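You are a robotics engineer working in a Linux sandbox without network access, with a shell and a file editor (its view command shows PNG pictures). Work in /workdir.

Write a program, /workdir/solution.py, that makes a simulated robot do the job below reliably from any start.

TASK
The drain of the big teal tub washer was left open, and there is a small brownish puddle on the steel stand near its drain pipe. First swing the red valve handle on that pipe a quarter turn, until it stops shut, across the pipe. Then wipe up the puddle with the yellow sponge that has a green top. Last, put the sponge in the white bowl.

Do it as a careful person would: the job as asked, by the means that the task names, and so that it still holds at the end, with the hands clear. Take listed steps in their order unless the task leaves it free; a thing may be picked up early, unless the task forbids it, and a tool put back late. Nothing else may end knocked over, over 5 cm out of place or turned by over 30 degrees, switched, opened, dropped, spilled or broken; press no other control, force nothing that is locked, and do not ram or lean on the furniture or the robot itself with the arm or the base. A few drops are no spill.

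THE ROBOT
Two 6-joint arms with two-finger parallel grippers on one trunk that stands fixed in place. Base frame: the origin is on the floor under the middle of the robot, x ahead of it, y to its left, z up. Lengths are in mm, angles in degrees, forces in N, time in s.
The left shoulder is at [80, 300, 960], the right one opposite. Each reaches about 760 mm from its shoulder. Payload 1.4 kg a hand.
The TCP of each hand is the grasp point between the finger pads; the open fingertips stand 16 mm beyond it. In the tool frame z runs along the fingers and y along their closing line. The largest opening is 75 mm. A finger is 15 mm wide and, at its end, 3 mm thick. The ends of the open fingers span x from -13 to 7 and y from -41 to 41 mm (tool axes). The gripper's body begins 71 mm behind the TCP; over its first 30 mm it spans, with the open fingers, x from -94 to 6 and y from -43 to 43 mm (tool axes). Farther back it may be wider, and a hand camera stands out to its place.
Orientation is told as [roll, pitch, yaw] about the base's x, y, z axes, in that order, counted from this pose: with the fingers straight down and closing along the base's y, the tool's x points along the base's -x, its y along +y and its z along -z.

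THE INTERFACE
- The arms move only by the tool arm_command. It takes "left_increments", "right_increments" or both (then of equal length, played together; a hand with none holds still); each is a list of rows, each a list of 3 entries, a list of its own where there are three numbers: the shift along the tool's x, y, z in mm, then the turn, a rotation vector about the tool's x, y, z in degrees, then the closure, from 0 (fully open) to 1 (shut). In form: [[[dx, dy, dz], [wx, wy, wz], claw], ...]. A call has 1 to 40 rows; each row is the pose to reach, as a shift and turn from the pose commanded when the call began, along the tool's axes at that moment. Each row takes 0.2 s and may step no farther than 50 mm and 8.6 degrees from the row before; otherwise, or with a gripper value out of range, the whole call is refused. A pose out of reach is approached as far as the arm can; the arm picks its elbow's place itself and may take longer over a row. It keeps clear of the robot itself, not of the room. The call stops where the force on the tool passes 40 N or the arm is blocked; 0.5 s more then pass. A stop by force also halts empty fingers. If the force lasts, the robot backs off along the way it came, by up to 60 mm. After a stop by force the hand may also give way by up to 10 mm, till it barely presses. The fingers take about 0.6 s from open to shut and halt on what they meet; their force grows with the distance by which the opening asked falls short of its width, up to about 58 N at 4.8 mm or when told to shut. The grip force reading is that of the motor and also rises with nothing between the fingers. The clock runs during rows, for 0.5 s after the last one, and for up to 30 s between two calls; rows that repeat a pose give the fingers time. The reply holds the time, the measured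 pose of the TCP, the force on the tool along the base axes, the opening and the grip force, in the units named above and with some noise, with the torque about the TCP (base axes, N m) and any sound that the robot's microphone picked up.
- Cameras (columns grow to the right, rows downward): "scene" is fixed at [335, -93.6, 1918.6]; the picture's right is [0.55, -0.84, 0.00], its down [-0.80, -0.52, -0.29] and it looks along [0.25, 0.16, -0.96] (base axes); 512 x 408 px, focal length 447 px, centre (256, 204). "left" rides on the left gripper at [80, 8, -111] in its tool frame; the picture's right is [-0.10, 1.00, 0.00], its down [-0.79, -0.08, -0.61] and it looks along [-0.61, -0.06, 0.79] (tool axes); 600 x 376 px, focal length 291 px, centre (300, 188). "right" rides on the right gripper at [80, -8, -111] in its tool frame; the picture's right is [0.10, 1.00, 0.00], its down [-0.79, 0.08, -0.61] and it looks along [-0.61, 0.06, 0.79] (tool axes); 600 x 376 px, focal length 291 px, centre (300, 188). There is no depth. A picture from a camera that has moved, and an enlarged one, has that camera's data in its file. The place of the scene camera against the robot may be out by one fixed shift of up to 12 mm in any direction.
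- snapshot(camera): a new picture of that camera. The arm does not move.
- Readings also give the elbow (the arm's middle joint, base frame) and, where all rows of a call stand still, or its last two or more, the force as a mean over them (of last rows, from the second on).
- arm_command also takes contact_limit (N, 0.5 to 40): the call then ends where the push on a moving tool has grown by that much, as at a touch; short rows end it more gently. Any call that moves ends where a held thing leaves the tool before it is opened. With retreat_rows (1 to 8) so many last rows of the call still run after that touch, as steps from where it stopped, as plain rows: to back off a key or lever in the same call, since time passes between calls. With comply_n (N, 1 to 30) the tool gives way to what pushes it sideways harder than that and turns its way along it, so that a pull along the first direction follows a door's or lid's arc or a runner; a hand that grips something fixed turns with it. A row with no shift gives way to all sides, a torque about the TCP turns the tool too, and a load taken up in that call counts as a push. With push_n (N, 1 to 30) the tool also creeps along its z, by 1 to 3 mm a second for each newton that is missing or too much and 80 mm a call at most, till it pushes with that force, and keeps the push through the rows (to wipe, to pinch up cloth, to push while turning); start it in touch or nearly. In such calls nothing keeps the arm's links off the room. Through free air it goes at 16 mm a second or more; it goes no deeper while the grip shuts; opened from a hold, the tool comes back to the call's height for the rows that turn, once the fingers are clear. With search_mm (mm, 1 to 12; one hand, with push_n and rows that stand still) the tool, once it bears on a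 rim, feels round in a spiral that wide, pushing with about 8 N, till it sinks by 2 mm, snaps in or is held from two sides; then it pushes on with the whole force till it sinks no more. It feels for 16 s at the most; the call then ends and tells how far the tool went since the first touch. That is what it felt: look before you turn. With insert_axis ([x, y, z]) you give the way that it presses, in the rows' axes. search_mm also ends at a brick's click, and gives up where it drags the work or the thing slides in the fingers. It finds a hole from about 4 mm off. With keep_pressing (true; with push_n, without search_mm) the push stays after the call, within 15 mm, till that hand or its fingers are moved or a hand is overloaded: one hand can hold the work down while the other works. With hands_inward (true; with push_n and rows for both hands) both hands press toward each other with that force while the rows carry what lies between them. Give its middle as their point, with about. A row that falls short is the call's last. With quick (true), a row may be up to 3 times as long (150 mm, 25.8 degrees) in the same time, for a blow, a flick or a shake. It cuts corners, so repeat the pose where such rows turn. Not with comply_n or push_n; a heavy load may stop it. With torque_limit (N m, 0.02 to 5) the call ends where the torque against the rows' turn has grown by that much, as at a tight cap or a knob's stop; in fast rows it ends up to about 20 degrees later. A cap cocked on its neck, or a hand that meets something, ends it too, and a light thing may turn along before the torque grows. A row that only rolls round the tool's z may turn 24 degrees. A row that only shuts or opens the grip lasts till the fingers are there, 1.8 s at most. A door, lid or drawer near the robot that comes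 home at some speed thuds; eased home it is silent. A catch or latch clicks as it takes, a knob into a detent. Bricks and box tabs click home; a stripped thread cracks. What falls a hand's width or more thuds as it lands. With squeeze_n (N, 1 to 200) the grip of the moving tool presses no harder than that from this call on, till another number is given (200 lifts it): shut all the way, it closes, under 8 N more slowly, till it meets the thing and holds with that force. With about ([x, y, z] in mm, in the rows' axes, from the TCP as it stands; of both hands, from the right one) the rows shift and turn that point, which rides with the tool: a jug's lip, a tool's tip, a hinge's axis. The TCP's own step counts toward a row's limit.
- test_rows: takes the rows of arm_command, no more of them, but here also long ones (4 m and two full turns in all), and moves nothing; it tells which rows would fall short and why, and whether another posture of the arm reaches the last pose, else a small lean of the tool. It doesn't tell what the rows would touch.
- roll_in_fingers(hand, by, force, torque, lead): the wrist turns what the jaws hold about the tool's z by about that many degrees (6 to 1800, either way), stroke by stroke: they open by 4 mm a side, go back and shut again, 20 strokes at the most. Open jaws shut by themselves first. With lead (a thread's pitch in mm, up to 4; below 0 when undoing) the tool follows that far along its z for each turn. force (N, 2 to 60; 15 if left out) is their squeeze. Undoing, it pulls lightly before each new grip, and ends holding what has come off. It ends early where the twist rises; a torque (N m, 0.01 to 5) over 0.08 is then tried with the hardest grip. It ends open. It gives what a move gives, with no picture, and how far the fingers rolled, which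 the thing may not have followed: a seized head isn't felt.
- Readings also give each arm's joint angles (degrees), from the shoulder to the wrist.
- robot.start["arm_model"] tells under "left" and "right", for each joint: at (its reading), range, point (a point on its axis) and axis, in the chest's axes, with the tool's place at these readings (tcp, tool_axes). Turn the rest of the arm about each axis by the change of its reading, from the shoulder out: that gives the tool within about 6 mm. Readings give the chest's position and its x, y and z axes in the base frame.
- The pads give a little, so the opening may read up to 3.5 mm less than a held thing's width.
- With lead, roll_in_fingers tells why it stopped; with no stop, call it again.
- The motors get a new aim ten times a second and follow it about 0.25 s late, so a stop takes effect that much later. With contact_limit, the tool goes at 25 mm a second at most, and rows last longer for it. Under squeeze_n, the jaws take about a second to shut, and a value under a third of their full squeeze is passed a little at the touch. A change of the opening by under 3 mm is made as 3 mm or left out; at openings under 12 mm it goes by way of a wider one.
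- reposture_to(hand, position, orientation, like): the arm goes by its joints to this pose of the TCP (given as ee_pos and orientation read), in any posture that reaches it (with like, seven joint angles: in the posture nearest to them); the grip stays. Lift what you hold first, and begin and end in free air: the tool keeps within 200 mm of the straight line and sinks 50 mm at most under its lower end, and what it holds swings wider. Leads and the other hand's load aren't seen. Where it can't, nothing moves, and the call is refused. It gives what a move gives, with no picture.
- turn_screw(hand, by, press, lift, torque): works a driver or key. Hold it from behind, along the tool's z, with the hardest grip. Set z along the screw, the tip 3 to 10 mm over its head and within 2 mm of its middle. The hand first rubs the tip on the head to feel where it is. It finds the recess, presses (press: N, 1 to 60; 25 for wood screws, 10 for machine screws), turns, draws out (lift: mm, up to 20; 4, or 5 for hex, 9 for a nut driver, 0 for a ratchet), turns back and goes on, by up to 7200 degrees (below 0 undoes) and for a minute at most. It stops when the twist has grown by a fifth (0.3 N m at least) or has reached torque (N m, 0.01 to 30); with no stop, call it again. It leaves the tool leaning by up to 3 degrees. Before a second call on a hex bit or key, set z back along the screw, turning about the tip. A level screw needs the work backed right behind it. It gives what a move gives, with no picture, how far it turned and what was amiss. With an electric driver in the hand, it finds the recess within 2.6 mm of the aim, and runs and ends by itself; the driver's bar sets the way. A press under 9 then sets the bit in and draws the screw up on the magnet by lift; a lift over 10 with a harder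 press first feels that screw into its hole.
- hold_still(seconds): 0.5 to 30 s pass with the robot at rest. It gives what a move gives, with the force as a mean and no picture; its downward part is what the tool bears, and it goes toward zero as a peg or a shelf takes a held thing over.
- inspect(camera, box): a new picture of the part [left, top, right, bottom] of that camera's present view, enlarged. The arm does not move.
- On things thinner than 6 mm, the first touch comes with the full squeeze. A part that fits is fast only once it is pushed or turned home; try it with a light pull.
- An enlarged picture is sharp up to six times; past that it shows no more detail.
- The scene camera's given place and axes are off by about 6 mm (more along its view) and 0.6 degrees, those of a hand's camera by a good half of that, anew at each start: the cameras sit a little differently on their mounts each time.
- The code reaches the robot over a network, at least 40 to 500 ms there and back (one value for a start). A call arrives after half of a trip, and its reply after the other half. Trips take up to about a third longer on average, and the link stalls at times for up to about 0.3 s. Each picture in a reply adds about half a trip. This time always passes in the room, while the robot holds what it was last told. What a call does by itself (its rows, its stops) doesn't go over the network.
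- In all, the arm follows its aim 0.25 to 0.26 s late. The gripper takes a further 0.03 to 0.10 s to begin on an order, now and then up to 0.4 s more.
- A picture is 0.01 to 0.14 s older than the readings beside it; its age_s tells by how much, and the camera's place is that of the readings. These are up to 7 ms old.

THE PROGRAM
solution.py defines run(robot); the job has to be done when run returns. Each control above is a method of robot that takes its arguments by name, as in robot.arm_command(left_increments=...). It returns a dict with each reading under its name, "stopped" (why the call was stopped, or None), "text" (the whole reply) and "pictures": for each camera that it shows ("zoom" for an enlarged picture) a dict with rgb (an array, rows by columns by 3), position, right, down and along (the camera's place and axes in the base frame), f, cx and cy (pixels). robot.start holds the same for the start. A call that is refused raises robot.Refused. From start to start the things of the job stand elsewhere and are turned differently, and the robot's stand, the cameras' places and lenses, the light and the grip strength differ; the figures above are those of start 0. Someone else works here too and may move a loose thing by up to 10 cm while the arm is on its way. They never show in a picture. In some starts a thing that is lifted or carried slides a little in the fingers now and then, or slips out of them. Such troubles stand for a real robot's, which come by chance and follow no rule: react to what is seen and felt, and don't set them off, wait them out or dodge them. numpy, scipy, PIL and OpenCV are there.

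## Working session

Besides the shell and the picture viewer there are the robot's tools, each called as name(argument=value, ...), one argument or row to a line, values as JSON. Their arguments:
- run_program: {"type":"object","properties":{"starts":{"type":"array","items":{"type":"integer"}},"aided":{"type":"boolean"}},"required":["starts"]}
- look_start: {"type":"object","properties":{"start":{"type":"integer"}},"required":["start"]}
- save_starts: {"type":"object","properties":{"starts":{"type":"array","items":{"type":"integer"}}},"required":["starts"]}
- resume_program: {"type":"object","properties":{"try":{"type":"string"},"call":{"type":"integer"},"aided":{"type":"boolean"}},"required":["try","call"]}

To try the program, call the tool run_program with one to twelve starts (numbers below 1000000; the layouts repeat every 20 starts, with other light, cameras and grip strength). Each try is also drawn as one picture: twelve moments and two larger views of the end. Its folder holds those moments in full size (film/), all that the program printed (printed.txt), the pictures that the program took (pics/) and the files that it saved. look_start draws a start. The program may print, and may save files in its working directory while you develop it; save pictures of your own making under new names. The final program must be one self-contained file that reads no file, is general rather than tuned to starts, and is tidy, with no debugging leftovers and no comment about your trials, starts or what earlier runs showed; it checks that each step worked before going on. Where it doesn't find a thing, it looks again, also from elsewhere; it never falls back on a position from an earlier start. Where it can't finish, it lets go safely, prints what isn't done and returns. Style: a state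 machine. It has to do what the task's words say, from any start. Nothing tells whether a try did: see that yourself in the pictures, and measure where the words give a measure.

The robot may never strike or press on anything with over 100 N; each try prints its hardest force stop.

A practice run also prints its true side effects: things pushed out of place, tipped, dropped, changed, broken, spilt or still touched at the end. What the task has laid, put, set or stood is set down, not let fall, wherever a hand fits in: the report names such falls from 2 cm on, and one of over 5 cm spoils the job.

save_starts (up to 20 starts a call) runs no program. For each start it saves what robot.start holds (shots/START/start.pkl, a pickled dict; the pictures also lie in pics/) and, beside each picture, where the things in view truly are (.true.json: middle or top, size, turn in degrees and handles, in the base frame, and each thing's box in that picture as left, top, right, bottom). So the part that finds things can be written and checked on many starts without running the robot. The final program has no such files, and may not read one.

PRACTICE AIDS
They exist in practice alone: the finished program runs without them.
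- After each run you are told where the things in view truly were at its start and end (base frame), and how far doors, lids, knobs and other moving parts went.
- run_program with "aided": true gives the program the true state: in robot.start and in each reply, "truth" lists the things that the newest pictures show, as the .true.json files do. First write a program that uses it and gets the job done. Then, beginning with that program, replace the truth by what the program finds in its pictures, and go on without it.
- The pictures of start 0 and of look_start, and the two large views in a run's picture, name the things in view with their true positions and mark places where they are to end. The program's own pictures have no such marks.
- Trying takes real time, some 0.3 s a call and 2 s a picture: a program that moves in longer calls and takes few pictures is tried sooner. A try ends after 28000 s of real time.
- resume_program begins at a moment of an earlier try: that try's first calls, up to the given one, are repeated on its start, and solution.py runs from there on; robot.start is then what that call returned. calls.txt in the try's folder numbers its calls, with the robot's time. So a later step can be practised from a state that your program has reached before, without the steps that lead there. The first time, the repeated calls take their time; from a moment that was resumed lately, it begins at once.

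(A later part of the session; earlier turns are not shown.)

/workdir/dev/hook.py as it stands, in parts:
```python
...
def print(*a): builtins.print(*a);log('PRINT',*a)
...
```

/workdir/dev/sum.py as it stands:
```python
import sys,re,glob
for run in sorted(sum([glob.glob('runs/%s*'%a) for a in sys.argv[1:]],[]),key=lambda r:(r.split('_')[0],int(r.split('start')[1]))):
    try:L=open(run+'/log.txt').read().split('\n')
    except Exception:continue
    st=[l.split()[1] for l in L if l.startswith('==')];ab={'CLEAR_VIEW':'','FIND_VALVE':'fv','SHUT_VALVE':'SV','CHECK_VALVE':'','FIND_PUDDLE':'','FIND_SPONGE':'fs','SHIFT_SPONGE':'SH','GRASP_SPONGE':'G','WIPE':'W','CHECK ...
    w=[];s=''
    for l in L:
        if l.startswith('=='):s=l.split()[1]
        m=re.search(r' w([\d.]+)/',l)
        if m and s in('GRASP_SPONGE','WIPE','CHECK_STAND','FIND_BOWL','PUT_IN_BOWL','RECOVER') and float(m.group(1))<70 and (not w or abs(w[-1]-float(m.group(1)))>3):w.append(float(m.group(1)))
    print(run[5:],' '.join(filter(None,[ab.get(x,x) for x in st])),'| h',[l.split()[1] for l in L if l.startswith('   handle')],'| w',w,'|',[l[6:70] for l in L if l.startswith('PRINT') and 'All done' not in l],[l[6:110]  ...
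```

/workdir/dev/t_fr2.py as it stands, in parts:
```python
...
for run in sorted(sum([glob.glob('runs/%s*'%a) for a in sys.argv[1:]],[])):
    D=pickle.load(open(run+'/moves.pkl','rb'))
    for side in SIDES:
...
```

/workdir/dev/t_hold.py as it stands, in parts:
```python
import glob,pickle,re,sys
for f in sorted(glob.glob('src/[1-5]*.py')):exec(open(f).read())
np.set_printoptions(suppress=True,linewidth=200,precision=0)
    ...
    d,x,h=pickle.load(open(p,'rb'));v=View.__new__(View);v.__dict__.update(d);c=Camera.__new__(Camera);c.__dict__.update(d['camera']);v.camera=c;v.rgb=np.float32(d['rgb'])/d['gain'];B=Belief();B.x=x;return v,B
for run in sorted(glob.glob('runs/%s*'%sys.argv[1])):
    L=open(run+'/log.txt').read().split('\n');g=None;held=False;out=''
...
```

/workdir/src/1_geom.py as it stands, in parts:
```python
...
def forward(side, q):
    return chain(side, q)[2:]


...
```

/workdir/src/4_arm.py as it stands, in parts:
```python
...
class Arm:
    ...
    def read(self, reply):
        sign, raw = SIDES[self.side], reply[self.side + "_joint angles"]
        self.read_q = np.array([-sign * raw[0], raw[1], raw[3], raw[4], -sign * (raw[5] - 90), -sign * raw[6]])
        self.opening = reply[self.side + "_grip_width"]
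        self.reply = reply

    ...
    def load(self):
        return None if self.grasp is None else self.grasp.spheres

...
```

run_program(
  starts=[0,1,23,4,5,6,7,9,12,17],
  aided=true,
)

```text
start 0: the program ran to its end; ended at 163 s after 97 calls; force stops 0; side effects: none; picture: runs/018_start0/film.png
truly, at the start (base frame, mm): washer drain valve middle [673.0, -180.0, 919.0], turned to 90.0 degrees (shut 0.0, open 90.0); sponge middle [529.0, 144.0, 878.0]; enamel bowl middle [687.0, 308.0, 890.0], turned -119.0 degrees; steel beaker middle [590.0, 500.0, 912.0], turned -180.0 degrees; steel beaker middle [590.0, 630.0, 912.0], turned -90.0 degrees; blue flannel middle [633.0, -672.0, 865.0], its own corners [[533.0, -568.0, 865.0], [527.0, -765.0, 865.0], [726.0, -772.0, 865.0], [731.0, -575.0, 865.0]], 100% lying open
truly, at the end (base frame, mm): washer drain valve middle [660.0, -193.0, 919.0], turned to -0.0 degrees (shut 0.0, open 90.0); sponge middle [682.0, 306.0, 896.0]; enamel bowl middle [687.0, 308.0, 890.0], turned -119.0 degrees; steel beaker middle [590.0, 500.0, 912.0], turned -180.0 degrees; steel beaker middle [590.0, 630.0, 912.0], turned -90.0 degrees; blue flannel middle [633.0, -672.0, 865.0], its own corners [[533.0, -568.0, 865.0], [527.0, -765.0, 865.0], [726.0, -772.0, 865.0], [731.0, -575.0, 865.0]], 100% lying open
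truly, parts that move: washer drain valve turns from 0 (shut) to 90 (open) degrees: 90 at the start, -0 to 90 on the way, -0 at the end; steriliser door turns from 0 (shut) to 105 (open) degrees: 0 at the start, 0 to 0 on the way, 0 at the end; washer lid turns from 0 (shut) to 92 (open) degrees: -0 at the start, -0 to -0 on the way, -0 at the end; washer crank turns from 0 (shut) to 360 (open) degrees: 0 at the start, 0 to 0 on the way, 0 at the end; steriliser key slides from 0 (shut) to 3 (open) mm: -0 at the start, -0 to -0 on the way, -0 at the end; backflush valve turns from 0 (shut) to 90 (open) degrees: -0 at the start, -0 to -0 on the way, -0 at the end; filter pump slides from 0 (shut) to 60 (open) mm: -0 at the start, -0 to -0 on the way, -0 at the end
All done.

start 1: the program ran to its end; ended at 190 s after 100 calls; force stops 0; side effects: sponge was let fall 3 cm into its place; picture: runs/018_start1/film.png
truly, at the start (base frame, mm): washer drain valve middle [455.0, -568.0, 919.0], turned to 90.0 degrees (shut 0.0, open 90.0); sponge middle [583.0, -314.0, 878.0]; enamel bowl middle [797.0, -261.0, 890.0], turned 105.0 degrees; washer lid middle [514.0, -797.0, 1139.0], turned to -0.0 degrees (shut 0.0, open 92.0)
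truly, at the end (base frame, mm): washer drain valve middle [436.0, -568.0, 919.0], turned to 0.0 degrees (shut 0.0, open 90.0); sponge middle [794.0, -260.0, 895.0]; enamel bowl middle [797.0, -261.0, 890.0], turned 104.0 degrees; washer lid middle [514.0, -797.0, 1139.0], turned to -0.0 degrees (shut 0.0, open 92.0)
truly, parts that move: washer drain valve turns from 0 (shut) to 90 (open) degrees: 90 at the start, -0 to 90 on the way, 0 at the end; washer lid turns from 0 (shut) to 92 (open) degrees: -0 at the start, -0 to -0 on the way, -0 at the end; steriliser door turns from 0 (shut) to 105 (open) degrees: 0 at the start, 0 to 0 on the way, 0 at the end; steriliser key slides from 0 (shut) to 3 (open) mm: -0 at the start, -0 to -0 on the way, -0 at the end; backflush valve turns from 0 (shut) to 90 (open) degrees: -0 at the start, -0 to -0 on the way, -0 at the end; filter pump slides from 0 (shut) to 60 (open) mm: -0 at the start, -0 to -0 on the way, -0 at the end
All done.

start 23: the program ran to its end; ended at 163 s after 101 calls; force stops 0; side effects: sponge was let fall 2 cm into its place; picture: runs/018_start23/film.png
truly, at the start (base frame, mm): washer drain valve middle [723.0, -180.0, 919.0], turned to 90.0 degrees (shut 0.0, open 90.0); sponge middle [628.0, 84.0, 878.0]; enamel bowl middle [810.0, 204.0, 890.0], turned -89.0 degrees; steel beaker middle [640.0, 500.0, 912.0], turned -180.0 degrees; steel beaker middle [640.0, 630.0, 912.0], turned -90.0 degrees
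truly, at the end (base frame, mm): washer drain valve middle [710.0, -193.0, 919.0], turned to -0.0 degrees (shut 0.0, open 90.0); sponge middle [809.0, 203.0, 895.0]; enamel bowl middle [810.0, 204.0, 890.0], turned -89.0 degrees; steel beaker middle [640.0, 500.0, 912.0], turned -180.0 degrees; steel beaker middle [640.0, 630.0, 912.0], turned -90.0 degrees
truly, parts that move: washer drain valve turns from 0 (shut) to 90 (open) degrees: 90 at the start, -0 to 90 on the way, -0 at the end; washer lid turns from 0 (shut) to 92 (open) degrees: -0 at the start, -0 to -0 on the way, -0 at the end; washer crank turns from 0 (shut) to 360 (open) degrees: 0 at the start, 0 to 0 on the way, 0 at the end; steriliser door turns from 0 (shut) to 105 (open) degrees: 0 at the start, 0 to 0 on the way, -0 at the end; steriliser key slides from 0 (shut) to 3 (open) mm: -0 at the start, -0 to -0 on the way, -0 at the end; backflush valve turns from 0 (shut) to 90 (open) degrees: -0 at the start, -0 to -0 on the way, -0 at the end; filter pump slides from 0 (shut) to 60 (open) mm: -0 at the start, -0 to -0 on the way, -0 at the end
All done.

start 4: the program ran to its end; ended at 247 s after 168 calls; force stops 0; side effects: sponge was let fall 2 cm into its place; picture: runs/018_start4/film.png
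truly, at the start (base frame, mm): washer drain valve middle [723.0, -80.0, 919.0], turned to 90.0 degrees (shut 0.0, open 90.0); sponge middle [584.0, 156.0, 878.0]; enamel bowl middle [790.0, 362.0, 890.0], turned 169.0 degrees; steel beaker middle [640.0, 600.0, 912.0], turned -180.0 degrees; blue flannel middle [683.0, -572.0, 865.0], its own corners [[583.0, -468.0, 865.0], [577.0, -665.0, 865.0], [776.0, -672.0, 865.0], [781.0, -475.0, 865.0]], 100% lying open
truly, at the end (base frame, mm): washer drain valve middle [710.0, -93.0, 919.0], turned to -0.0 degrees (shut 0.0, open 90.0); sponge middle [789.0, 362.0, 894.0]; enamel bowl middle [790.0, 362.0, 890.0], turned 168.0 degrees; steel beaker middle [640.0, 600.0, 912.0], turned -180.0 degrees; blue flannel middle [683.0, -572.0, 865.0], its own corners [[583.0, -468.0, 865.0], [577.0, -665.0, 865.0], [776.0, -672.0, 865.0], [781.0, -475.0, 865.0]], 100% lying open
truly, parts that move: washer drain valve turns from 0 (shut) to 90 (open) degrees: 90 at the start, 0 to 90 on the way, -0 at the end; washer lid turns from 0 (shut) to 92 (open) degrees: -0 at the start, -0 to -0 on the way, -0 at the end; washer crank turns from 0 (shut) to 360 (open) degrees: 0 at the start, 0 to 0 on the way, 0 at the end; steriliser door turns from 0 (shut) to 105 (open) degrees: 0 at the start, 0 to 0 on the way, 0 at the end; steriliser key slides from 0 (shut) to 3 (open) mm: -0 at the start, -0 to -0 on the way, -0 at the end; backflush valve turns from 0 (shut) to 90 (open) degrees: -0 at the start, -0 to -0 on the way, -0 at the end; filter pump slides from 0 (shut) to 60 (open) mm: -0 at the start, -0 to -0 on the way, -0 at the end
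GRASP_SPONGE: a finger has landed on something
GRASP_SPONGE: a finger has landed on something
All done.

start 5: the program ran to its end; ended at 205 s after 120 calls; force stops 0; side effects: none; picture: runs/018_start5/film.png
truly, at the start (base frame, mm): washer drain valve middle [723.0, -130.0, 919.0], turned to 90.0 degrees (shut 0.0, open 90.0); sponge middle [788.0, 101.0, 878.0]; enamel bowl middle [635.0, 188.0, 890.0], turned 104.0 degrees; steel beaker middle [640.0, 550.0, 912.0], turned -180.0 degrees; blue flannel middle [683.0, -622.0, 865.0], its own corners [[583.0, -518.0, 865.0], [577.0, -715.0, 865.0], [776.0, -722.0, 865.0], [781.0, -525.0, 865.0]], 100% lying open
truly, at the end (base frame, mm): washer drain valve middle [710.0, -143.0, 919.0], turned to -0.0 degrees (shut 0.0, open 90.0); sponge middle [630.0, 187.0, 896.0]; enamel bowl middle [635.0, 188.0, 890.0], turned 104.0 degrees; steel beaker middle [640.0, 550.0, 912.0], turned -180.0 degrees
truly, parts that move: washer drain valve turns from 0 (shut) to 90 (open) degrees: 90 at the start, -0 to 90 on the way, -0 at the end; washer lid turns from 0 (shut) to 92 (open) degrees: -0 at the start, -0 to -0 on the way, -0 at the end; washer crank turns from 0 (shut) to 360 (open) degrees: 0 at the start, 0 to 0 on the way, 0 at the end; steriliser door turns from 0 (shut) to 105 (open) degrees: 0 at the start, 0 to 0 on the way, 0 at the end
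All done.

start 6: the program ran to its end; ended at 183 s after 104 calls; force stops 0; side effects: none; picture: runs/018_start6/film.png
truly, at the start (base frame, mm): washer drain valve middle [568.0, 384.0, 919.0], turned to 90.0 degrees (shut 0.0, open 90.0); sponge middle [368.0, 545.0, 878.0]; enamel bowl middle [168.0, 730.0, 890.0], turned 24.0 degrees; steel beaker middle [28.0, 806.0, 912.0], turned -135.0 degrees; steriliser door middle [381.0, 798.0, 987.0], turned to 0.0 degrees (shut 0.0, open 105.0); washing tablet middle [516.0, 658.0, 869.0], turned -45.0 degrees; steel beaker middle [-64.0, 898.0, 912.0], turned -45.0 degrees; washing tablet middle [559.0, 700.0, 869.0], turned -45.0 degrees
truly, at the end (base frame, mm): washer drain valve middle [568.0, 366.0, 919.0], turned to 0.0 degrees (shut 0.0, open 90.0); sponge middle [168.0, 727.0, 895.0]; enamel bowl middle [168.0, 730.0, 890.0], turned 24.0 degrees
truly, parts that move: washer drain valve turns from 0 (shut) to 90 (open) degrees: 90 at the start, -0 to 90 on the way, 0 at the end; steriliser door turns from 0 (shut) to 105 (open) degrees: 0 at the start, 0 to 0 on the way, 0 at the end; steriliser key slides from 0 (shut) to 3 (open) mm: -0 at the start, -0 to -0 on the way, -0 at the end; washer lid turns from 0 (shut) to 92 (open) degrees: -0 at the start, -0 to -0 on the way, -0 at the end; washer crank turns from 0 (shut) to 360 (open) degrees: 0 at the start, 0 to 0 on the way, 0 at the end; backflush valve turns from 0 (shut) to 90 (open) degrees: -0 at the start, -0 to -0 on the way, -0 at the end
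All done.

start 7: the program ran to its end; ended at 177 s after 118 calls; force stops 0; side effects: none; picture: runs/018_start7/film.png
truly, at the start (base frame, mm): washer drain valve middle [623.0, -180.0, 919.0], turned to 90.0 degrees (shut 0.0, open 90.0); sponge middle [643.0, 79.0, 878.0]; enamel bowl middle [645.0, 278.0, 890.0], turned 86.0 degrees; steel beaker middle [540.0, 500.0, 912.0], turned -180.0 degrees; steriliser door middle [784.0, 245.0, 987.0], turned to 0.0 degrees (shut 0.0, open 105.0); blue flannel middle [583.0, -672.0, 865.0], its own corners [[483.0, -568.0, 865.0], [477.0, -765.0, 865.0], [676.0, -772.0, 865.0], [681.0, -575.0, 865.0]], 100% lying open
truly, at the end (base frame, mm): washer drain valve middle [610.0, -193.0, 919.0], turned to -0.0 degrees (shut 0.0, open 90.0); sponge middle [642.0, 278.0, 895.0]; enamel bowl middle [645.0, 278.0, 890.0], turned 86.0 degrees; steel beaker middle [540.0, 500.0, 912.0], turned -180.0 degrees; blue flannel middle [583.0, -672.0, 865.0], its own corners [[483.0, -568.0, 865.0], [477.0, -765.0, 865.0], [676.0, -772.0, 865.0], [681.0, -575.0, 865.0]], 100% lying open
truly, parts that move: washer drain valve turns from 0 (shut) to 90 (open) degrees: 90 at the start, -0 to 90 on the way, -0 at the end; steriliser door turns from 0 (shut) to 105 (open) degrees: 0 at the start, 0 to 0 on the way, 0 at the end; washer lid turns from 0 (shut) to 92 (open) degrees: -0 at the start, -0 to -0 on the way, -0 at the end; washer crank turns from 0 (shut) to 360 (open) degrees: 0 at the start, 0 to 0 on the way, 0 at the end; steriliser key slides from 0 (shut) to 3 (open) mm: -0 at the start, -0 to -0 on the way, -0 at the end; backflush valve turns from 0 (shut) to 90 (open) degrees: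 -0 at the start, -0 to -0 on the way, -0 at the end; filter pump slides from 0 (shut) to 60 (open) mm: -0 at the start, -0 to -0 on the way, -0 at the end
All done.

start 9: the program ran to its end; ended at 225 s after 119 calls; force stops 0; side effects: none; picture: runs/018_start9/film.png
truly, at the start (base frame, mm): washer drain valve middle [623.0, -130.0, 919.0], turned to 90.0 degrees (shut 0.0, open 90.0); sponge middle [680.0, 110.0, 878.0]; enamel bowl middle [628.0, 364.0, 890.0], turned 162.0 degrees; steel beaker middle [540.0, 550.0, 912.0], turned -180.0 degrees; blue flannel middle [583.0, -622.0, 865.0], its own corners [[483.0, -518.0, 865.0], [477.0, -715.0, 865.0], [676.0, -722.0, 865.0], [681.0, -525.0, 865.0]], 100% lying open; steriliser door middle [784.0, 295.0, 987.0], turned to 0.0 degrees (shut 0.0, open 105.0); steel beaker middle [540.0, 680.0, 912.0], turned -90.0 degrees; washing tablet middle [780.0, 100.0, 869.0], turned -90.0 degrees
truly, at the end (base frame, mm): washer drain valve middle [610.0, -143.0, 919.0], turned to -0.0 degrees (shut 0.0, open 90.0); sponge middle [624.0, 363.0, 896.0]; enamel bowl middle [628.0, 364.0, 890.0], turned 162.0 degrees; steel beaker middle [540.0, 550.0, 912.0], turned -180.0 degrees; blue flannel middle [583.0, -622.0, 865.0], its own corners [[483.0, -518.0, 865.0], [477.0, -715.0, 865.0], [676.0, -722.0, 865.0], [681.0, -525.0, 865.0]], 100% lying open; steel beaker middle [540.0, 680.0, 912.0], turned -90.0 degrees
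truly, parts that move: washer drain valve turns from 0 (shut) to 90 (open) degrees: 90 at the start, -0 to 90 on the way, -0 at the end; steriliser door turns from 0 (shut) to 105 (open) degrees: 0 at the start, 0 to 0 on the way, 0 at the end; washer lid turns from 0 (shut) to 92 (open) degrees: -0 at the start, -0 to -0 on the way, -0 at the end; washer crank turns from 0 (shut) to 360 (open) degrees: 0 at the start, 0 to 0 on the way, 0 at the end; steriliser key slides from 0 (shut) to 3 (open) mm: -0 at the start, -0 to -0 on the way, -0 at the end; backflush valve turns from 0 (shut) to 90 (open) degrees: -0 at the start, -0 to -0 on the way, -0 at the end; filter pump slides from 0 (shut) to 60 (open) mm: -0 at the start, -0 to -0 on the way, -0 at the end
All done.

start 12: the program ran to its end; ended at 198 s after 132 calls; force stops 0; side effects: none; picture: runs/018_start12/film.png
truly, at the start (base frame, mm): washer drain valve middle [532.0, 349.0, 919.0], turned to 90.0 degrees (shut 0.0, open 90.0); sponge middle [330.0, 522.0, 878.0]; enamel bowl middle [203.0, 641.0, 890.0], turned -174.0 degrees; steel beaker middle [-7.0, 771.0, 912.0], turned -135.0 degrees; steriliser door middle [346.0, 763.0, 987.0], turned to 0.0 degrees (shut 0.0, open 105.0); washing tablet middle [481.0, 622.0, 869.0], turned -45.0 degrees; steriliser key middle [424.0, 764.0, 1134.0], slid to -0.0 (shut 0.0, open 3.0); washing tablet middle [523.0, 665.0, 869.0], turned -45.0 degrees; steel beaker middle [-99.0, 863.0, 912.0], turned -45.0 degrees
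truly, at the end (base frame, mm): washer drain valve middle [532.0, 330.0, 919.0], turned to -0.0 degrees (shut 0.0, open 90.0); sponge middle [206.0, 637.0, 896.0]; enamel bowl middle [203.0, 641.0, 890.0], turned -174.0 degrees; washing tablet middle [481.0, 622.0, 869.0], turned -45.0 degrees
truly, parts that move: washer drain valve turns from 0 (shut) to 90 (open) degrees: 90 at the start, -0 to 90 on the way, -0 at the end; steriliser door turns from 0 (shut) to 105 (open) degrees: 0 at the start, 0 to 0 on the way, 0 at the end; steriliser key slides from 0 (shut) to 3 (open) mm: -0 at the start, -0 to -0 on the way, -0 at the end; washer lid turns from 0 (shut) to 92 (open) degrees: -0 at the start, -0 to -0 on the way, -0 at the end; washer crank turns from 0 (shut) to 360 (open) degrees: 0 at the start, 0 to 0 on the way, 0 at the end; backflush valve turns from 0 (shut) to 90 (open) degrees: -0 at the start, -0 to -0 on the way, -0 at the end; filter pump slides from 0 (shut) to 60 (open) mm: -0 at the start, -0 to -0 on the way, -0 at the end
All done.

start 17: the program ran to its end; ended at 145 s after 98 calls; force stops 0; side effects: none; picture: runs/018_start17/film.png
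truly, at the start (base frame, mm): washer drain valve middle [723.0, -180.0, 919.0], turned to 90.0 degrees (shut 0.0, open 90.0); sponge middle [730.0, 104.0, 878.0]; enamel bowl middle [622.0, 243.0, 890.0], turned 161.0 degrees; steel beaker middle [640.0, 500.0, 912.0], turned -180.0 degrees
truly, at the end (base frame, mm): washer drain valve middle [710.0, -193.0, 919.0], turned to -0.0 degrees (shut 0.0, open 90.0); sponge middle [615.0, 243.0, 898.0]; enamel bowl middle [622.0, 243.0, 890.0], turned 161.0 degrees; steel beaker middle [640.0, 500.0, 912.0], turned -180.0 degrees
truly, parts that move: washer drain valve turns from 0 (shut) to 90 (open) degrees: 90 at the start, -0 to 90 on the way, -0 at the end; washer lid turns from 0 (shut) to 92 (open) degrees: -0 at the start, -0 to -0 on the way, -0 at the end; washer crank turns from 0 (shut) to 360 (open) degrees: 0 at the start, 0 to 0 on the way, 0 at the end; steriliser door turns from 0 (shut) to 105 (open) degrees: 0 at the start, 0 to 0 on the way, 0 at the end; steriliser key slides from 0 (shut) to 3 (open) mm: -0 at the start, -0 to -0 on the way, -0 at the end
All done.
```

```bash
cd /workdir && python dev/sum.py 018; sed -n '/== SHIFT_SPONGE/,/== WIPE/p' runs/018_start4/log.txt | cut -c1-170; for d in runs/018_start*; do echo "$d"; sed -n '/== PUT_IN_BOWL/,/== CHECK_BOWL/p' $d/log.txt | grep -E '^   [lr] t' | tail -4 | head -3 | cut -c1-150; done
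```

```text
018_start0 fv SV fs G W P cb | h ['-90.9'] | w [38.8] | [] []
018_start1 fv SV fs G W P cb | h ['-90.1'] | w [37.6] | [] []
018_start4 fv SV fs SH fs G REC fs G REC fs G W P cb | h ['-90.7'] | w [30.3] | ['GRASP_SPONGE: a finger has landed on something', 'GRASP_SPONGE: a finger has landed on something'] []
018_start5 fv SV fs SH fs G W P cb | h ['-90.8'] | w [35.0] | [] []
018_start6 fv SV fs G W P P P cb | h ['-90.1'] | w [36.2] | [] []
018_start7 fv SV fs SH fs G W P cb | h ['-89.8'] | w [35.0] | [] []
018_start9 fv SV fs SH fs G W P cb | h ['-90.3'] | w [33.8] | [] []
018_start12 fv SV fs G W P P cb | h ['-89.6'] | w [36.1] | [] []
018_start17 fv SV fs G W P cb | h ['-91.2'] | w [37.4] | [] []
018_start23 fv SV fs G W P cb | h ['-88.3'] | w [35.2] | [] []
== SHIFT_SPONGE t 88.6
   plan_shift 1.5s 
   l t92 [529.2 152.8 983. ] h-0 t30 miss [-0.2 -0.3 -6. ] F [2. 0. 2.] w48.1/0 sp [584. 156. 878.] 79 top 894.0
   l t94 [587.2 153.9 935.8] h4 t48 miss [0.6 0.8 0.9] F [ 5. -2.  0.] w48.1/0 sp [584. 156. 878.] 79 top 894.0
   pic 22 shift_sponge_left
   obs 22 green True [0.3 2.5] [592.4 154.4  80.2] top 861.9
   l t97 [587.1 154.  910.8] h5 t48 miss [0.5 0.8 1. ] F [-0. -0.  3.] w48.1/0 sp [584. 156. 878.] 79 top 894.0
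   l t98 [585.6 154.6 905.1] h5 t47 miss [-1.1  1.4 -4.8] F [ 2. -1.  5.] w48.1/0 sp [584. 156. 878.] 79 top 894.0
   l t100 [604.4 147.3 905.8] h35 t47 miss [-3.5 -2.3 -4.1] F [-9.  5.  1.] w48.1/0 sp [598. 154. 878.] -74 top 895.0
   l t101 [607.6 148.4 909.4] h35 t48 miss [-0.3 -1.3 -0.5] F [-8.  4. -1.] w48.1/0 sp [602. 155. 878.] -71 top 894.0
   l t103 [607.2 148.5 941.4] h35 t48 miss [-0.7 -1.1 -8.5] F [-4.  2. -1.] w48.1/0 sp [602. 155. 878.] -71 top 894.0
   l t104 [607.4 148.5 941.1] h35 t48 miss [-0.5 -1.2 -8.8] F [0. 0. 0.] w75.1/0 sp [602. 155. 878.] -71 top 894.0
== FIND_SPONGE t 104.3
   l t108 [ 310.7  418.8 1031.3] h25 t46 miss [0.3 2.1 5.4] F [2. 0. 2.] w75.1/0 sp [602. 155. 878.] -71 top 894.0
   pic 23 find_sponge_scene
   pic 24 find_sponge_scene
   bowl 24 [799.5 358.  917.9] asked [803.  361.  917.9] (0.42, array([191.4, 189.6, 185.6], dtype=float32), np.float32(198.7716), np.float64(1.0))
   pic 25 find_sponge_scene
   pic 26 find_sponge_scene
   obs 26 green True [0.3 0.1] [611.7 151.9 109.4] top 861.9
   l t113 [ 513.7  194.8 1060. ] h-26 t30 miss [-2.9 -1.5  1.2] F [-4.  0. -1.] w75.1/0 sp [602. 155. 878.] -71 top 894.0
   pic 27 find_sponge_left
   obs 27 red True [0.1 1. ] [719.8 -81.5 271.3] top 862.1
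   obs 27 brown True [0.4 0.1] [687.8  55.6] top 862.4
   obs 27 green True [0.2 0.3] [612.2 151.8 109.4] top 862.8
   l t116 [546.7 149.5 990.6] h-1 t30 miss [-0.5 -2.3  0.2] F [-1.  0.  1.] w75.1/0 sp [602. 155. 878.] -71 top 894.0
   pic 28 find_sponge_left
   obs 28 red False None [720.1 -81.5 271.2] top 862.8
   obs 28 brown True [0.3 0.6] [688.4  55.5] top 862.7
   obs 28 green True [0.2 0.9] [612.8 151.6 109.5] top 863.1
   plan_grasp 0.0s (array([ 28.,   0., -21.]), array([-2.2, 51.1, 62.4, 39.6, 48.8, 55.9]))
== GRASP_SPONGE t 117.5
   plan_grasp 0.0s (array([ 28.,   0., -21.]), array([-2.2, 51.1, 62.4, 39.6, 48.8, 55.9]))
   l t122 [602.9 178.5 925.7] h-71 t54 miss [-0.5  0.5 -3.3] F [-5. -1. -1.] w75.1/0 sp [602. 155. 878.] -71 top 894.0
   pic 29 grasp_sponge_left
   obs 29 green True [0.2 1.2] [613.5 152.  110. ] top 862.9
   plan_grasp 0.0s (array([ 28.,   0., -21.]), array([-2.2, 50.8, 62.9, 38.8, 48.5, 55.3]))
   l t125 [604.4 177.1 917.4] h-70 t54 miss [ 0.4 -1.2  1.5] F [2. 0. 2.] w75.1/0 sp [602. 155. 878.] -71 top 894.0
   l t126 [601.9 179.1 912.9] h-70 t53 miss [-2.1  0.8 -3. ] F [-3.  0.  0.] w75.1/0 sp [602. 155. 878.] -71 top 894.0
   l t127 [605.8 176.  912.1] h-70 t54 miss [ 1.8 -2.3 -3.8] F [7. 1. 0.] w75.1/0 sp [602. 155. 878.] -71 top 894.0
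   l t128 [605.1 174.6 913.1] h-71 t55 miss [ 1.1 -3.7 -2.8] F [-7. -0. -0.] w75.1/0 sp [602. 155. 878.] -71 top 894.0
   l t130 [605.6 172.  894. ] h-71 t56 miss [ 1.6 -6.3 10.1] F [1. 1. 3.] w75.1/0 sp [600. 154. 881.] -70 top 902.0
PRINT GRASP_SPONGE: a finger has landed on something
== RECOVER t 129.9
   l t131 [605.2 172.  893.5] h-71 t56 miss [ 1.2 -6.3  9.6] F [-0.  0.  3.] w75.1/0 sp [599. 154. 882.] -70 top 902.0
   l t133 [600.1 191.  938.2] h-71 t55 miss [ 1.5 -3.   3.1] F [-8. -2. -3.] w75.1/0 sp [600. 153. 878.] -77 top 894.0
   l t134 [600.5 191.  938.7] h-71 t55 miss [ 1.9 -3.   3.7] F [ 0. -0. -1.] w75.1/0 sp [600. 153. 878.] -77 top 894.0
   l t140 [ 309.6  417.  1030.1] h25 t46 miss [-0.7  0.3  4.2] F [ 1. -1.  3.] w75.1/0 sp [600. 153. 878.] -77 top 894.0
== FIND_SPONGE t 139.8
   pic 30 find_sponge_scene
   pic 31 find_sponge_scene
   bowl 31 [800.7 357.5 918.9] asked [803.7 360.5 918.9] (0.39, array([192.2, 189.5, 184.6], dtype=float32), np.float32(199.14081), np.float64(1.0))
   pic 32 find_sponge_scene
   pic 33 find_sponge_scene
   obs 33 green True [0.3 0.1] [611.  150.1 103.1] top 862.9
   l t144 [ 515.6  192.7 1061.9] h-25 t30 miss [-0.4 -2.1  2.1] F [-5.  1. -1.] w75.1/0 sp [600. 153. 878.] -77 top 894.0
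   pic 34 find_sponge_left
   obs 34 red True [0.2 0.7] [720.4 -81.9 271.1] top 862.9
   obs 34 brown True [0.4 0.1] [688.6  55.4] top 863.0
   obs 34 green True [0.2 0.2] [611.3 150.4 103.2] top 863.3
   l t148 [544.  149.6 989.7] h-0 t29 miss [-2.3 -1.1 -1.2] F [-3.  0.  0.] w75.1/0 sp [600. 153. 878.] -77 top 894.0
   pic 35 find_sponge_left
   obs 35 red False None [720.6 -81.7 271. ] top 863.3
   obs 35 brown True [0.2 0.5] [688.9  55.4] top 863.1
   obs 35 green True [0.2 0.9] [611.7 150.3 103.2] top 863.4
   plan_grasp 0.0s (array([ 28.,   0., -21.]), array([-1.8, 58. , 48.6, 53.8, 51.4, 65.4]))
== GRASP_SPONGE t 148.7
   plan_grasp 0.0s (array([ 28.,   0., -21.]), array([-1.8, 58. , 48.6, 53.8, 51.4, 65.4]))
   l t154 [606.8 178.3 931.5] h-77 t54 miss [1.5 0.7 2.1] F [-2. -0.  1.] w75.1/0 sp [600. 153. 878.] -77 top 894.0
   pic 36 grasp_sponge_left
   obs 36 green True [0.3 1.4] [615.1 149.  103.2] top 863.2
   plan_grasp 0.0s (array([ 28.,   0., -24.]), array([-1.6, 58.7, 47.3, 53.7, 52.8, 65.1]))
   l t156 [606.  177.2 914.1] h-77 t55 miss [-2.8  1.  -5.2] F [-13.  -2.  -2.] w75.1/0 sp [600. 153. 878.] -77 top 894.0
   l t157 [611.2 173.7 916. ] h-77 t57 miss [ 2.4 -2.5 -3.2] F [ 1. -0.  1.] w75.1/0 sp [600. 153. 878.] -77 top 894.0
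   l t158 [606.9 171.7 913.2] h-78 t58 miss [-1.8 -4.5 -6. ] F [ 1.  0. -2.] w75.1/0 sp [600. 153. 878.] -77 top 894.0
   l t159 [611.2 169.2 918.1] h-78 t59 miss [ 2.5 -7.  -1.2] F [-5. -1. -1.] w75.1/0 sp [600. 153. 878.] -77 top 894.0
   l t161 [614.4 168.2 905.6] h-77 t60 miss [ 5.7 -8.  18.4] F [8. 2. 2.] w75.1/0 sp [600. 153. 878.] -77 top 894.0
PRINT GRASP_SPONGE: a finger has landed on something
== RECOVER t 160.9
   l t162 [614.1 168.2 905.5] h-77 t60 miss [ 5.4 -8.  18.3] F [3. 0. 2.] w75.1/0 sp [600. 153. 878.] -77 top 894.0
   l t164 [608.3 184.8 932.6] h-78 t59 miss [ 3.5 -8.3 -4.8] F [ 5.  1. -0.] w75.1/0 sp [598. 153. 878.] -80 top 894.0
   l t165 [608.3 184.8 932.6] h-78 t59 miss [ 3.5 -8.3 -4.8] F [ 6.  1. -1.] w75.1/0 sp [598. 153. 878.] -80 top 894.0
   l t171 [ 309.9  415.2 1029.5] h25 t46 miss [-0.4 -1.5  3.7] F [ 2. -0.  2.] w75.1/0 sp [598. 153. 878.] -80 top 894.0
== FIND_SPONGE t 170.8
   pic 37 find_sponge_scene
   pic 38 find_sponge_scene
   bowl 38 [801.8 357.1 919.2] asked [804.3 360.1 919.2] (0.39, array([192.5, 188.9, 184.6], dtype=float32), np.float32(199.18475), np.float64(1.0))
   pic 39 find_sponge_scene
   pic 40 find_sponge_scene
   obs 40 green True [0.3 0.1] [609.9 149.4  99.8] top 863.2
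   l t176 [ 513.2  193.3 1060.9] h-25 t30 miss [-1.7 -1.   0.8] F [0. 0. 2.] w75.1/0 sp [598. 153. 878.] -80 top 894.0
   pic 41 find_sponge_left
   obs 41 red True [0.1 0.2] [721.2 -82.4 270.9] top 863.1
   obs 41 brown True [0.4 0.3] [689.5  54.8] top 863.2
   obs 41 green True [0.2 0.1] [610.2 149.4  99.8] top 863.3
   l t179 [545.2 149.  986. ] h-0 t30 miss [-0.  -0.8 -4.9] F [-4.  3. -1.] w75.1/0 sp [598. 153. 878.] -80 top 894.0
   pic 42 find_sponge_left
   obs 42 red False None [721.3 -82.4 270.8] top 863.3
   obs 42 brown True [0.3 0.4] [689.7  54.7] top 863.1
   obs 42 green True [0.2 0.4] [610.4 149.3  99.8] top 863.3
   plan_grasp 0.0s (array([ 28.,   0., -24.]), array([-1.4, 62.6, 39.5, 62.2, 53.9, 70.7]))
== GRASP_SPONGE t 179.9
   plan_grasp 0.0s (array([ 28.,   0., -24.]), array([-1.4, 62.6, 39.5, 62.2, 53.9, 70.7]))
   l t185 [608.8 177.9 928.2] h-77 t56 miss [-0.9  1.  -1.8] F [-3. -1.  0.] w75.1/0 sp [598. 153. 878.] -80 top 894.0
   pic 43 grasp_sponge_left
   obs 43 green True [0.3 0.5] [612.3 149.4 100. ] top 863.2
   plan_grasp 0.0s (array([ 28.,   0., -24.]), array([-1.4, 63.2, 38.4, 62.5, 53.9, 70.5]))
   l t188 [610.5 177.9 918.5] h-78 t56 miss [-0.2  1.   0.9] F [-2. -0.  1.] w75.1/0 sp [598. 153. 878.] -80 top 894.0
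   l t189 [604.8 178.1 883. ] h-80 t55 miss [-2.7  1.1 -4.2] F [-10.  -1.  -2.] w75.1/0 sp [598. 153. 878.] -80 top 894.0
   l t190 [611.9 175.5 889.5] h-80 t57 miss [ 4.5 -1.5  2.2] F [ 0. -0.  1.] w75.1/0 sp [599. 152. 878.] -80 top 894.0
   l t191 [604.9 176.1 885.1] h-81 t56 miss [-2.5 -0.9 -2.2] F [ 0.  0. -0.] w75.1/0 sp [599. 152. 878.] -80 top 894.0
   l t192 [610.1 175.8 887.9] h-80 t57 miss [ 2.7 -1.2  0.7] F [-3. -0.  0.] w75.1/0 sp [599. 152. 878.] -80 top 894.0
   l t197 [612.2 174.  894.4] h-80 t58 miss [ 4.8 -3.   7.2] F [-4. -1.  0.] w30.3/9 sp [603. 150. 882.] -79 top 902.0
   l t198 [607.8 173.5 902.7] h-81 t57 miss [ 0.4 -3.4 -6.6] F [11.  1. -0.] w30.3/9 sp [601. 151. 896.] -79 top 915.0
== WIPE t 198.5
runs/018_start0
   l t149 [691.3 309.4 962.1] h1 t48 miss [ 0.3  3.1 -2.1] F [-6. -2. -2.] w37.4/9 sp [685. 305. 959.] 4 top 979.0
   l t153 [688.  308.7 905.1] h1 t43 miss [-0.4  2.4  1.3] F [-4.  0. -0.] w37.4/9 sp [682. 306. 903.] 5 top 926.0
   l t155 [687.9 308.5 904. ] h1 t43 miss [-0.5  2.1  0.2] F [ 3. -0.  0.] w75.0/0 sp [682. 306. 896.] 2 top 919.0
runs/018_start1
   r t173 [ 771.7 -259.7  968.9] h4 t67 miss [ 0.2  1.8 -8.8] F [11.  0.  2.] w37.6/10 sp [ 795. -262.  970.] 3 top 993.0
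   r t178 [ 770.2 -260.1  920.2] h3 t63 miss [-0.4  1.4 -1.2] F [-8. -1. -0.] w37.6/9 sp [ 793. -261.  920.] 3 top 941.0
   r t180 [ 770.3 -258.9  917.2] h4 t63 miss [-0.3  2.7 -4.2] F [-1. -1.  0.] w74.6/0 sp [ 794. -260.  895.] 6 top 912.0
runs/018_start12
   l t185 [224.5 634.2 976.6] h64 t30 miss [-0.2  0.4  3.1] F [2. 2. 2.] w33.6/10 sp [207. 636. 966.] 67 top 991.0
   l t189 [224.8 634.8 903.7] h64 t30 miss [-0.   0.9  0.6] F [ 1. -1.  3.] w33.6/10 sp [207. 636. 894.] 67 top 918.0
   l t191 [224.6 634.8 903.7] h64 t30 miss [-0.2  1.   0.6] F [-1. -0.  2.] w75.0/0 sp [206. 637. 896.] 65 top 919.0
runs/018_start17
   l t132 [599.  247.2 988.7] h-5 t30 miss [1.5 0.6 2. ] F [-1.  0.  0.] w34.8/9 sp [616. 241. 977.] -6 top 1010.0
   l t137 [598.7 248.9 911.3] h-5 t30 miss [1.2 2.3 3.4] F [ 9. -2.  3.] w34.8/10 sp [617. 243. 900.] -6 top 931.0
   l t138 [597.7 248.7 909.6] h-5 t30 miss [0.1 2.1 1.7] F [ 5. -2.  1.] w74.8/0 sp [615. 243. 898.] -5 top 925.0
runs/018_start23
   l t148 [774.4 196.6 984.7] h-8 t72 miss [-0.2 -4.1 -3.9] F [-2. -1. -0.] w34.0/9 sp [800. 195. 979.] -11 top 1007.0
   l t153 [776.  201.8 927.2] h-8 t68 miss [1.8 1.1 2.6] F [-3.  1.  0.] w34.0/10 sp [803. 202. 921.] -6 top 945.0
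   l t154 [776.3 200.5 928.1] h-8 t68 miss [ 2.1 -0.2  3.5] F [-9.  2. -0.] w75.0/0 sp [809. 203. 895.] -8 top 911.0
runs/018_start4
   l t237 [771.6 352.7 921.7] h3 t66 miss [-2.3 -1.8 -3.6] F [-6. -2.  1.] w28.9/9 sp [787. 359. 913.] 2 top 936.0
   l t238 [773.5 355.9 924.4] h4 t67 miss [-0.4  1.4 -0.8] F [-2.  0.  1.] w28.9/10 sp [789. 363. 916.] 3 top 939.0
   l t240 [773.7 355.6 923.2] h4 t67 miss [-0.2  1.1 -2. ] F [-4. -1. -0.] w74.7/0 sp [789. 362. 894.] 4 top 911.0
runs/018_start5
   l t192 [627.8 194.7 904. ] h-11 t34 miss [1.1 1.1 5.9] F [ 0. -1.  1.] w33.6/9 sp [634. 186. 899.] -14 top 926.0
   l t194 [623.7 194.3 900. ] h-12 t32 miss [-3.1  0.7  1.8] F [-8.  1. -0.] w33.6/9 sp [631. 186. 896.] -14 top 924.0
   l t195 [623.7 194.3 900.4] h-12 t32 miss [-3.1  0.7  2.3] F [-6.  2. -1.] w75.0/0 sp [630. 187. 896.] -11 top 919.0
runs/018_start6
   l t166 [170.  735.  971.1] h76 t30 miss [-1.3  2.9 -1.4] F [-1. -3. -1.] w34.8/9 sp [170. 732. 961.] 78 top 985.0
   l t171 [168.8 732.8 903.4] h76 t30 miss [-2.4  0.7  1.4] F [ 0. -0.  2.] w34.8/9 sp [169. 729. 895.] 78 top 918.0
   l t172 [168.1 733.  903.4] h76 t30 miss [-3.2  0.9  1.4] F [-0. -1.  3.] w74.8/0 sp [168. 727. 895.] 76 top 914.0
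runs/018_start7
   l t164 [649.2 279.9 962.6] h-2 t40 miss [ 0.2  1.7 -1.6] F [-8. -0. -3.] w33.8/9 sp [647. 278. 957.] -1 top 976.0
   l t168 [645.8 280.6 901.1] h-1 t33 miss [0.1 2.2 2.9] F [-10.   0.  -1.] w33.8/9 sp [643. 278. 896.] 3 top 918.0
   l t169 [645.2 280.6 898.5] h-1 t33 miss [-0.5  2.2  0.3] F [-4.  0. -0.] w75.0/0 sp [642. 278. 895.] -2 top 914.0
runs/018_start9
   l t212 [629.9 362.9 904.3] h7 t30 miss [1.1 1.2 4.9] F [-9. -1. -0.] w32.7/10 sp [627. 364. 896.] 10 top 919.0
   l t213 [626.7 362.1 901.7] h6 t30 miss [-2.1  0.4  2.3] F [-2. -0.  0.] w32.7/10 sp [624. 363. 894.] 10 top 916.0
   l t215 [625.6 362.  898.1] h6 t29 miss [-3.1  0.3 -1.3] F [-4. -1. -1.] w74.9/0 sp [624. 363. 896.] 9 top 916.0
```

```bash
cd /workdir && cat > dev/t_lat.py <<'E'
import glob,pickle,sys
for f in sorted(glob.glob('src/[1-5]*.py')):exec(open(f).read())
for run in sorted(sum([glob.glob('runs/%s*'%a) for a in sys.argv[2:]],[])):
    D=pickle.load(open(run+'/moves.pkl','rb'));out='';last=None
    for side,st,r,aim,q,t,lead,trim,push,op,held in D:
        if st==sys.argv[1] and not held and op>(60 if st=='grasp_sponge' else 30):
            p,R=forward(side,q);m=(p-forward(side,t)[0]);z=forward(side,t)[0][2]
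            out+=' %s%s%.1f/%.1f'%('' if last is not None and abs(z-last)<1 else '| ','*' if abs(trim).max()>0 else '',m@R[:,1],m[2]);last=z;j=t[5]
    print(run[5:].replace('start',''),'j6 %.0f'%j,out)
E
python dev/t_lat.py grasp_sponge 017 018; echo; python dev/t_lat.py shut_valve 017 018 | cut -c1-150
```

```text
017_10 j6 -4  | -0.0/5.2 | -0.5/-2.5 *-0.6/-3.2 *-0.3/-4.5 *0.3/-4.0 | *-0.0/4.3 *-0.6/-2.2 *0.8/-0.9
017_11 j6 9  | 0.4/1.4 | 0.0/0.9 | -0.8/-0.3
017_13 j6 -87  | -0.7/-1.1 | -0.2/0.2 | 0.4/-2.4 *0.3/0.8 *1.0/0.3
017_14 j6 -46  | -2.5/4.2 | 0.2/-1.0 | -0.5/-0.0
017_15 j6 52  | 0.8/2.1 | 0.4/6.0 *-1.6/1.0 *-0.4/1.4 | *0.7/-2.2 *0.1/-1.0
017_16 j6 18  | 0.2/2.3 | 0.8/0.7 | 1.0/-1.0
017_18 j6 -3  | -2.0/1.2 | -0.2/-3.8 *0.9/0.7 | *1.3/1.7 *-0.6/-3.9 *0.9/-0.9
017_19 j6 -50  | 2.3/-6.1 | 0.2/-1.6 | -0.7/0.2
017_2 j6 1  | 0.4/1.3 | 0.4/-1.1 | 0.5/-1.5 *0.4/-2.2 *0.3/-1.7
017_24 j6 57  | 0.4/-1.2 | -0.5/-0.6 | 0.5/0.1
017_3 j6 50  | -0.5/0.2 | 2.3/-5.6 *-0.6/-3.0 *-1.1/-1.8 | *-0.6/-6.1 *-0.5/-4.3 *-0.0/-1.4
017_8 j6 62  | 2.9/2.2 | 0.6/-0.3 | 1.9/3.6 *-3.4/-2.8 *0.7/-0.4
018_0 j6 89  | 1.1/2.7 | -0.3/-0.3 | -0.7/-2.0 *-0.8/-3.9 *-0.3/-3.3 *0.2/-2.8
018_1 j6 -94  | 0.1/0.7 | -1.3/3.9 *2.2/-3.1 *-2.3/0.1 *2.7/-3.6 | *0.3/4.0 *-1.2/-0.5 *2.5/-2.5 *-2.6/-4.9
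018_12 j6 -72  | -1.1/-3.0 | -0.9/-2.1 *0.8/-1.9 | *0.7/-0.9
018_17 j6 -6  | -1.3/-0.2 | -1.2/-4.9 *1.6/-1.3 | *1.7/-4.6 *0.0/-1.2
018_23 j6 50  | 2.8/2.2 | 0.6/-1.4 | -0.0/-6.4 *0.1/-4.6 *-0.2/-2.9
018_4 j6 73  | -0.3/-3.3 | -0.1/1.5 *-1.8/-2.9 *1.1/-3.9 *0.0/-2.9 | *-0.3/10.0 | 1.5/2.0 | -2.2/-5.0 *2.1/-3.3 *-2.2/-6.0 *1.6/-1.4 | *5.0/18.0 | -0.8/-1.7 | -0.0/0.9 | -2.2/-4.1 *4.3/2.0 *-2.6/-2.1 *2.4/0.5
018_5 j6 -16  | 0.7/2.9 | 1.4/-2.2 *-0.6/1.0 | *-0.3/-0.1
018_6 j6 2  | 0.1/4.3 | 0.7/-0.7 | 1.3/-1.1
018_7 j6 20  | 1.9/1.6 | 0.7/-2.1 *-0.2/-0.4 | *-0.0/1.0
018_9 j6 14  | -0.2/0.6 | -0.7/-1.2 *0.4/-0.2 | *0.7/3.7 *-0.4/-1.0 *-0.8/0.4

017_10 j6 101  | 0.3/-3.2 | -0.9/-2.1 | -0.7/-1.0 | -0.4/-0.0 | 0.4/0.5 | 3.3/3.5 | 0.9/0.9 1.9/2.2
017_11 j6 107  | 0.1/5.4 | -0.0/3.0 | -1.1/2.0 | 0.6/2.7 *-1.1/-3.8 *1.1/-6.7 *-1.2/-0.9 *4.7/1.7 | 1.7/1.2 | 0.9/0.8 1.5/1.5
017_13 j6 105  | -0.5/-5.8 | 0.7/2.4 | -0.1/-1.8 | 1.3/1.5 *-1.2/-2.6 *0.5/0.8 *0.1/0.1 | 5.0/4.8 | 0.8/1.6 1.7/3.6
017_14 j6 99  | 1.7/-0.4 | 0.7/1.0 | 0.8/-2.2 | 0.1/-0.2 2.8/0.9 | -2.3/-2.7 | 0.1/0.4 1.0/2.4
017_15 j6 100  | -1.7/1.9 | 2.7/6.0 | -1.2/-1.0 | -1.2/-1.8 *-0.5/2.1 *1.5/1.3 *-1.2/-0.1 *-2.6/-2.5 | 0.9/1.7 | 2.4/2.0 3.5/4.0
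017_16 j6 106  | -1.3/-4.4 | -0.1/0.2 | -0.6/4.4 | -0.0/1.3 | -0.5/-0.6 | 3.0/2.6 | 2.0/2.1 1.9/2.1
017_18 j6 104  | 0.3/-5.5 | 0.6/2.3 | 0.2/-0.6 | 1.5/-3.4 *-0.1/0.2 *-0.3/-5.5 *0.3/1.1 *5.2/2.7 | 3.0/2.5 | 1.4/1.3 2.0/2.0
017_19 j6 90  | -0.3/-5.7 | 0.8/-0.1 | 1.7/-3.2 | -0.6/-1.8 *0.0/0.9 *0.3/-1.4 | *4.8/2.4 | 1.4/2.0 | 1.4/2.9 2.8/4.7
017_2 j6 107  | 0.0/-3.3 | 0.3/2.4 | -0.6/-1.1 | 1.7/0.7 5.6/3.4 | 2.0/1.5 | 3.1/3.6 3.1/3.6
017_24 j6 113  | -0.1/1.2 | -1.7/-2.5 | -0.9/-1.2 | 0.5/1.5 *-0.0/-0.0 *6.3/5.6 | 1.1/0.7 | 1.7/1.5 1.5/1.6
017_3 j6 108  | -0.6/-7.7 | -3.6/-8.0 | -0.1/-0.4 | 0.5/0.8 | 1.6/1.3 | 0.6/1.0 | 1.5/1.9 3.9/5.0
017_8 j6 106  | -0.7/-0.4 | -1.0/-2.9 | -0.5/0.7 | -0.0/3.4 *-1.1/-2.0 *0.1/-0.1 | *1.9/0.7 | 1.5/0.7 | 1.2/1.5 2.3/3.0
018_0 j6 98  | -0.4/-2.4 | 0.7/0.2 | 0.2/-11.1 | -0.0/0.5 | 3.5/2.4 | -0.2/-0.3 | 3.1/4.0 3.3/4.1
018_1 j6 99  | -0.1/-0.0 | 0.5/-2.2 | 0.8/0.3 | 1.4/-2.2 *-2.4/-1.4 *-0.1/-3.8 *-0.9/-3.1 | *5.3/1.1 | 1.2/1.5 | 1.3/2.6 1.3/2.6
018_12 j6 46  | 0.3/-0.2 | -0.1/-0.3 | -1.4/-0.7 | 0.5/-1.2 1.6/0.5 | 0.5/1.1 | 0.9/2.5 1.4/3.3
018_17 j6 103  | -1.9/1.6 | -1.7/-0.8 | -1.1/2.4 | 0.8/2.2 *0.8/-0.5 | *-2.4/-1.2 | -1.0/-1.9 | -0.4/-1.1 3.2/3.3
018_23 j6 107  | -0.2/-7.1 | -1.3/-1.4 | -3.1/-4.3 | -1.1/1.3 *1.2/1.2 | *2.2/2.2 | -1.3/-1.1 | 1.6/2.5 3.7/4.9
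018_4 j6 113  | 0.1/2.3 | 0.5/0.9 | -1.8/-2.5 | -0.8/-0.8 | -0.4/-0.9 | 1.9/1.2 | -0.4/-0.5 -0.4/-0.4
018_5 j6 108  | -0.0/1.1 | -0.6/-1.9 | -1.1/-1.3 | 0.4/1.1 | -2.4/-2.3 | 0.9/0.5 | -0.2/-0.8 2.1/2.2
018_6 j6 49  | 0.7/-3.1 | 0.4/-2.3 | -0.1/-3.6 | 0.9/0.6 2.8/0.5 | 0.8/0.9 | 0.7/1.9 1.2/2.9
018_7 j6 93  | -0.1/-0.8 | -0.7/-0.3 | -0.8/-0.7 | -0.4/-0.0 2.6/0.7 | 5.2/5.7 | -0.7/-0.9 1.5/2.7
018_9 j6 103  | -0.8/-3.3 | 0.1/2.5 | -1.6/-6.3 | 0.4/-0.1 4.1/2.7 | 3.4/3.2 | 2.2/3.0 2.2/3.0
```

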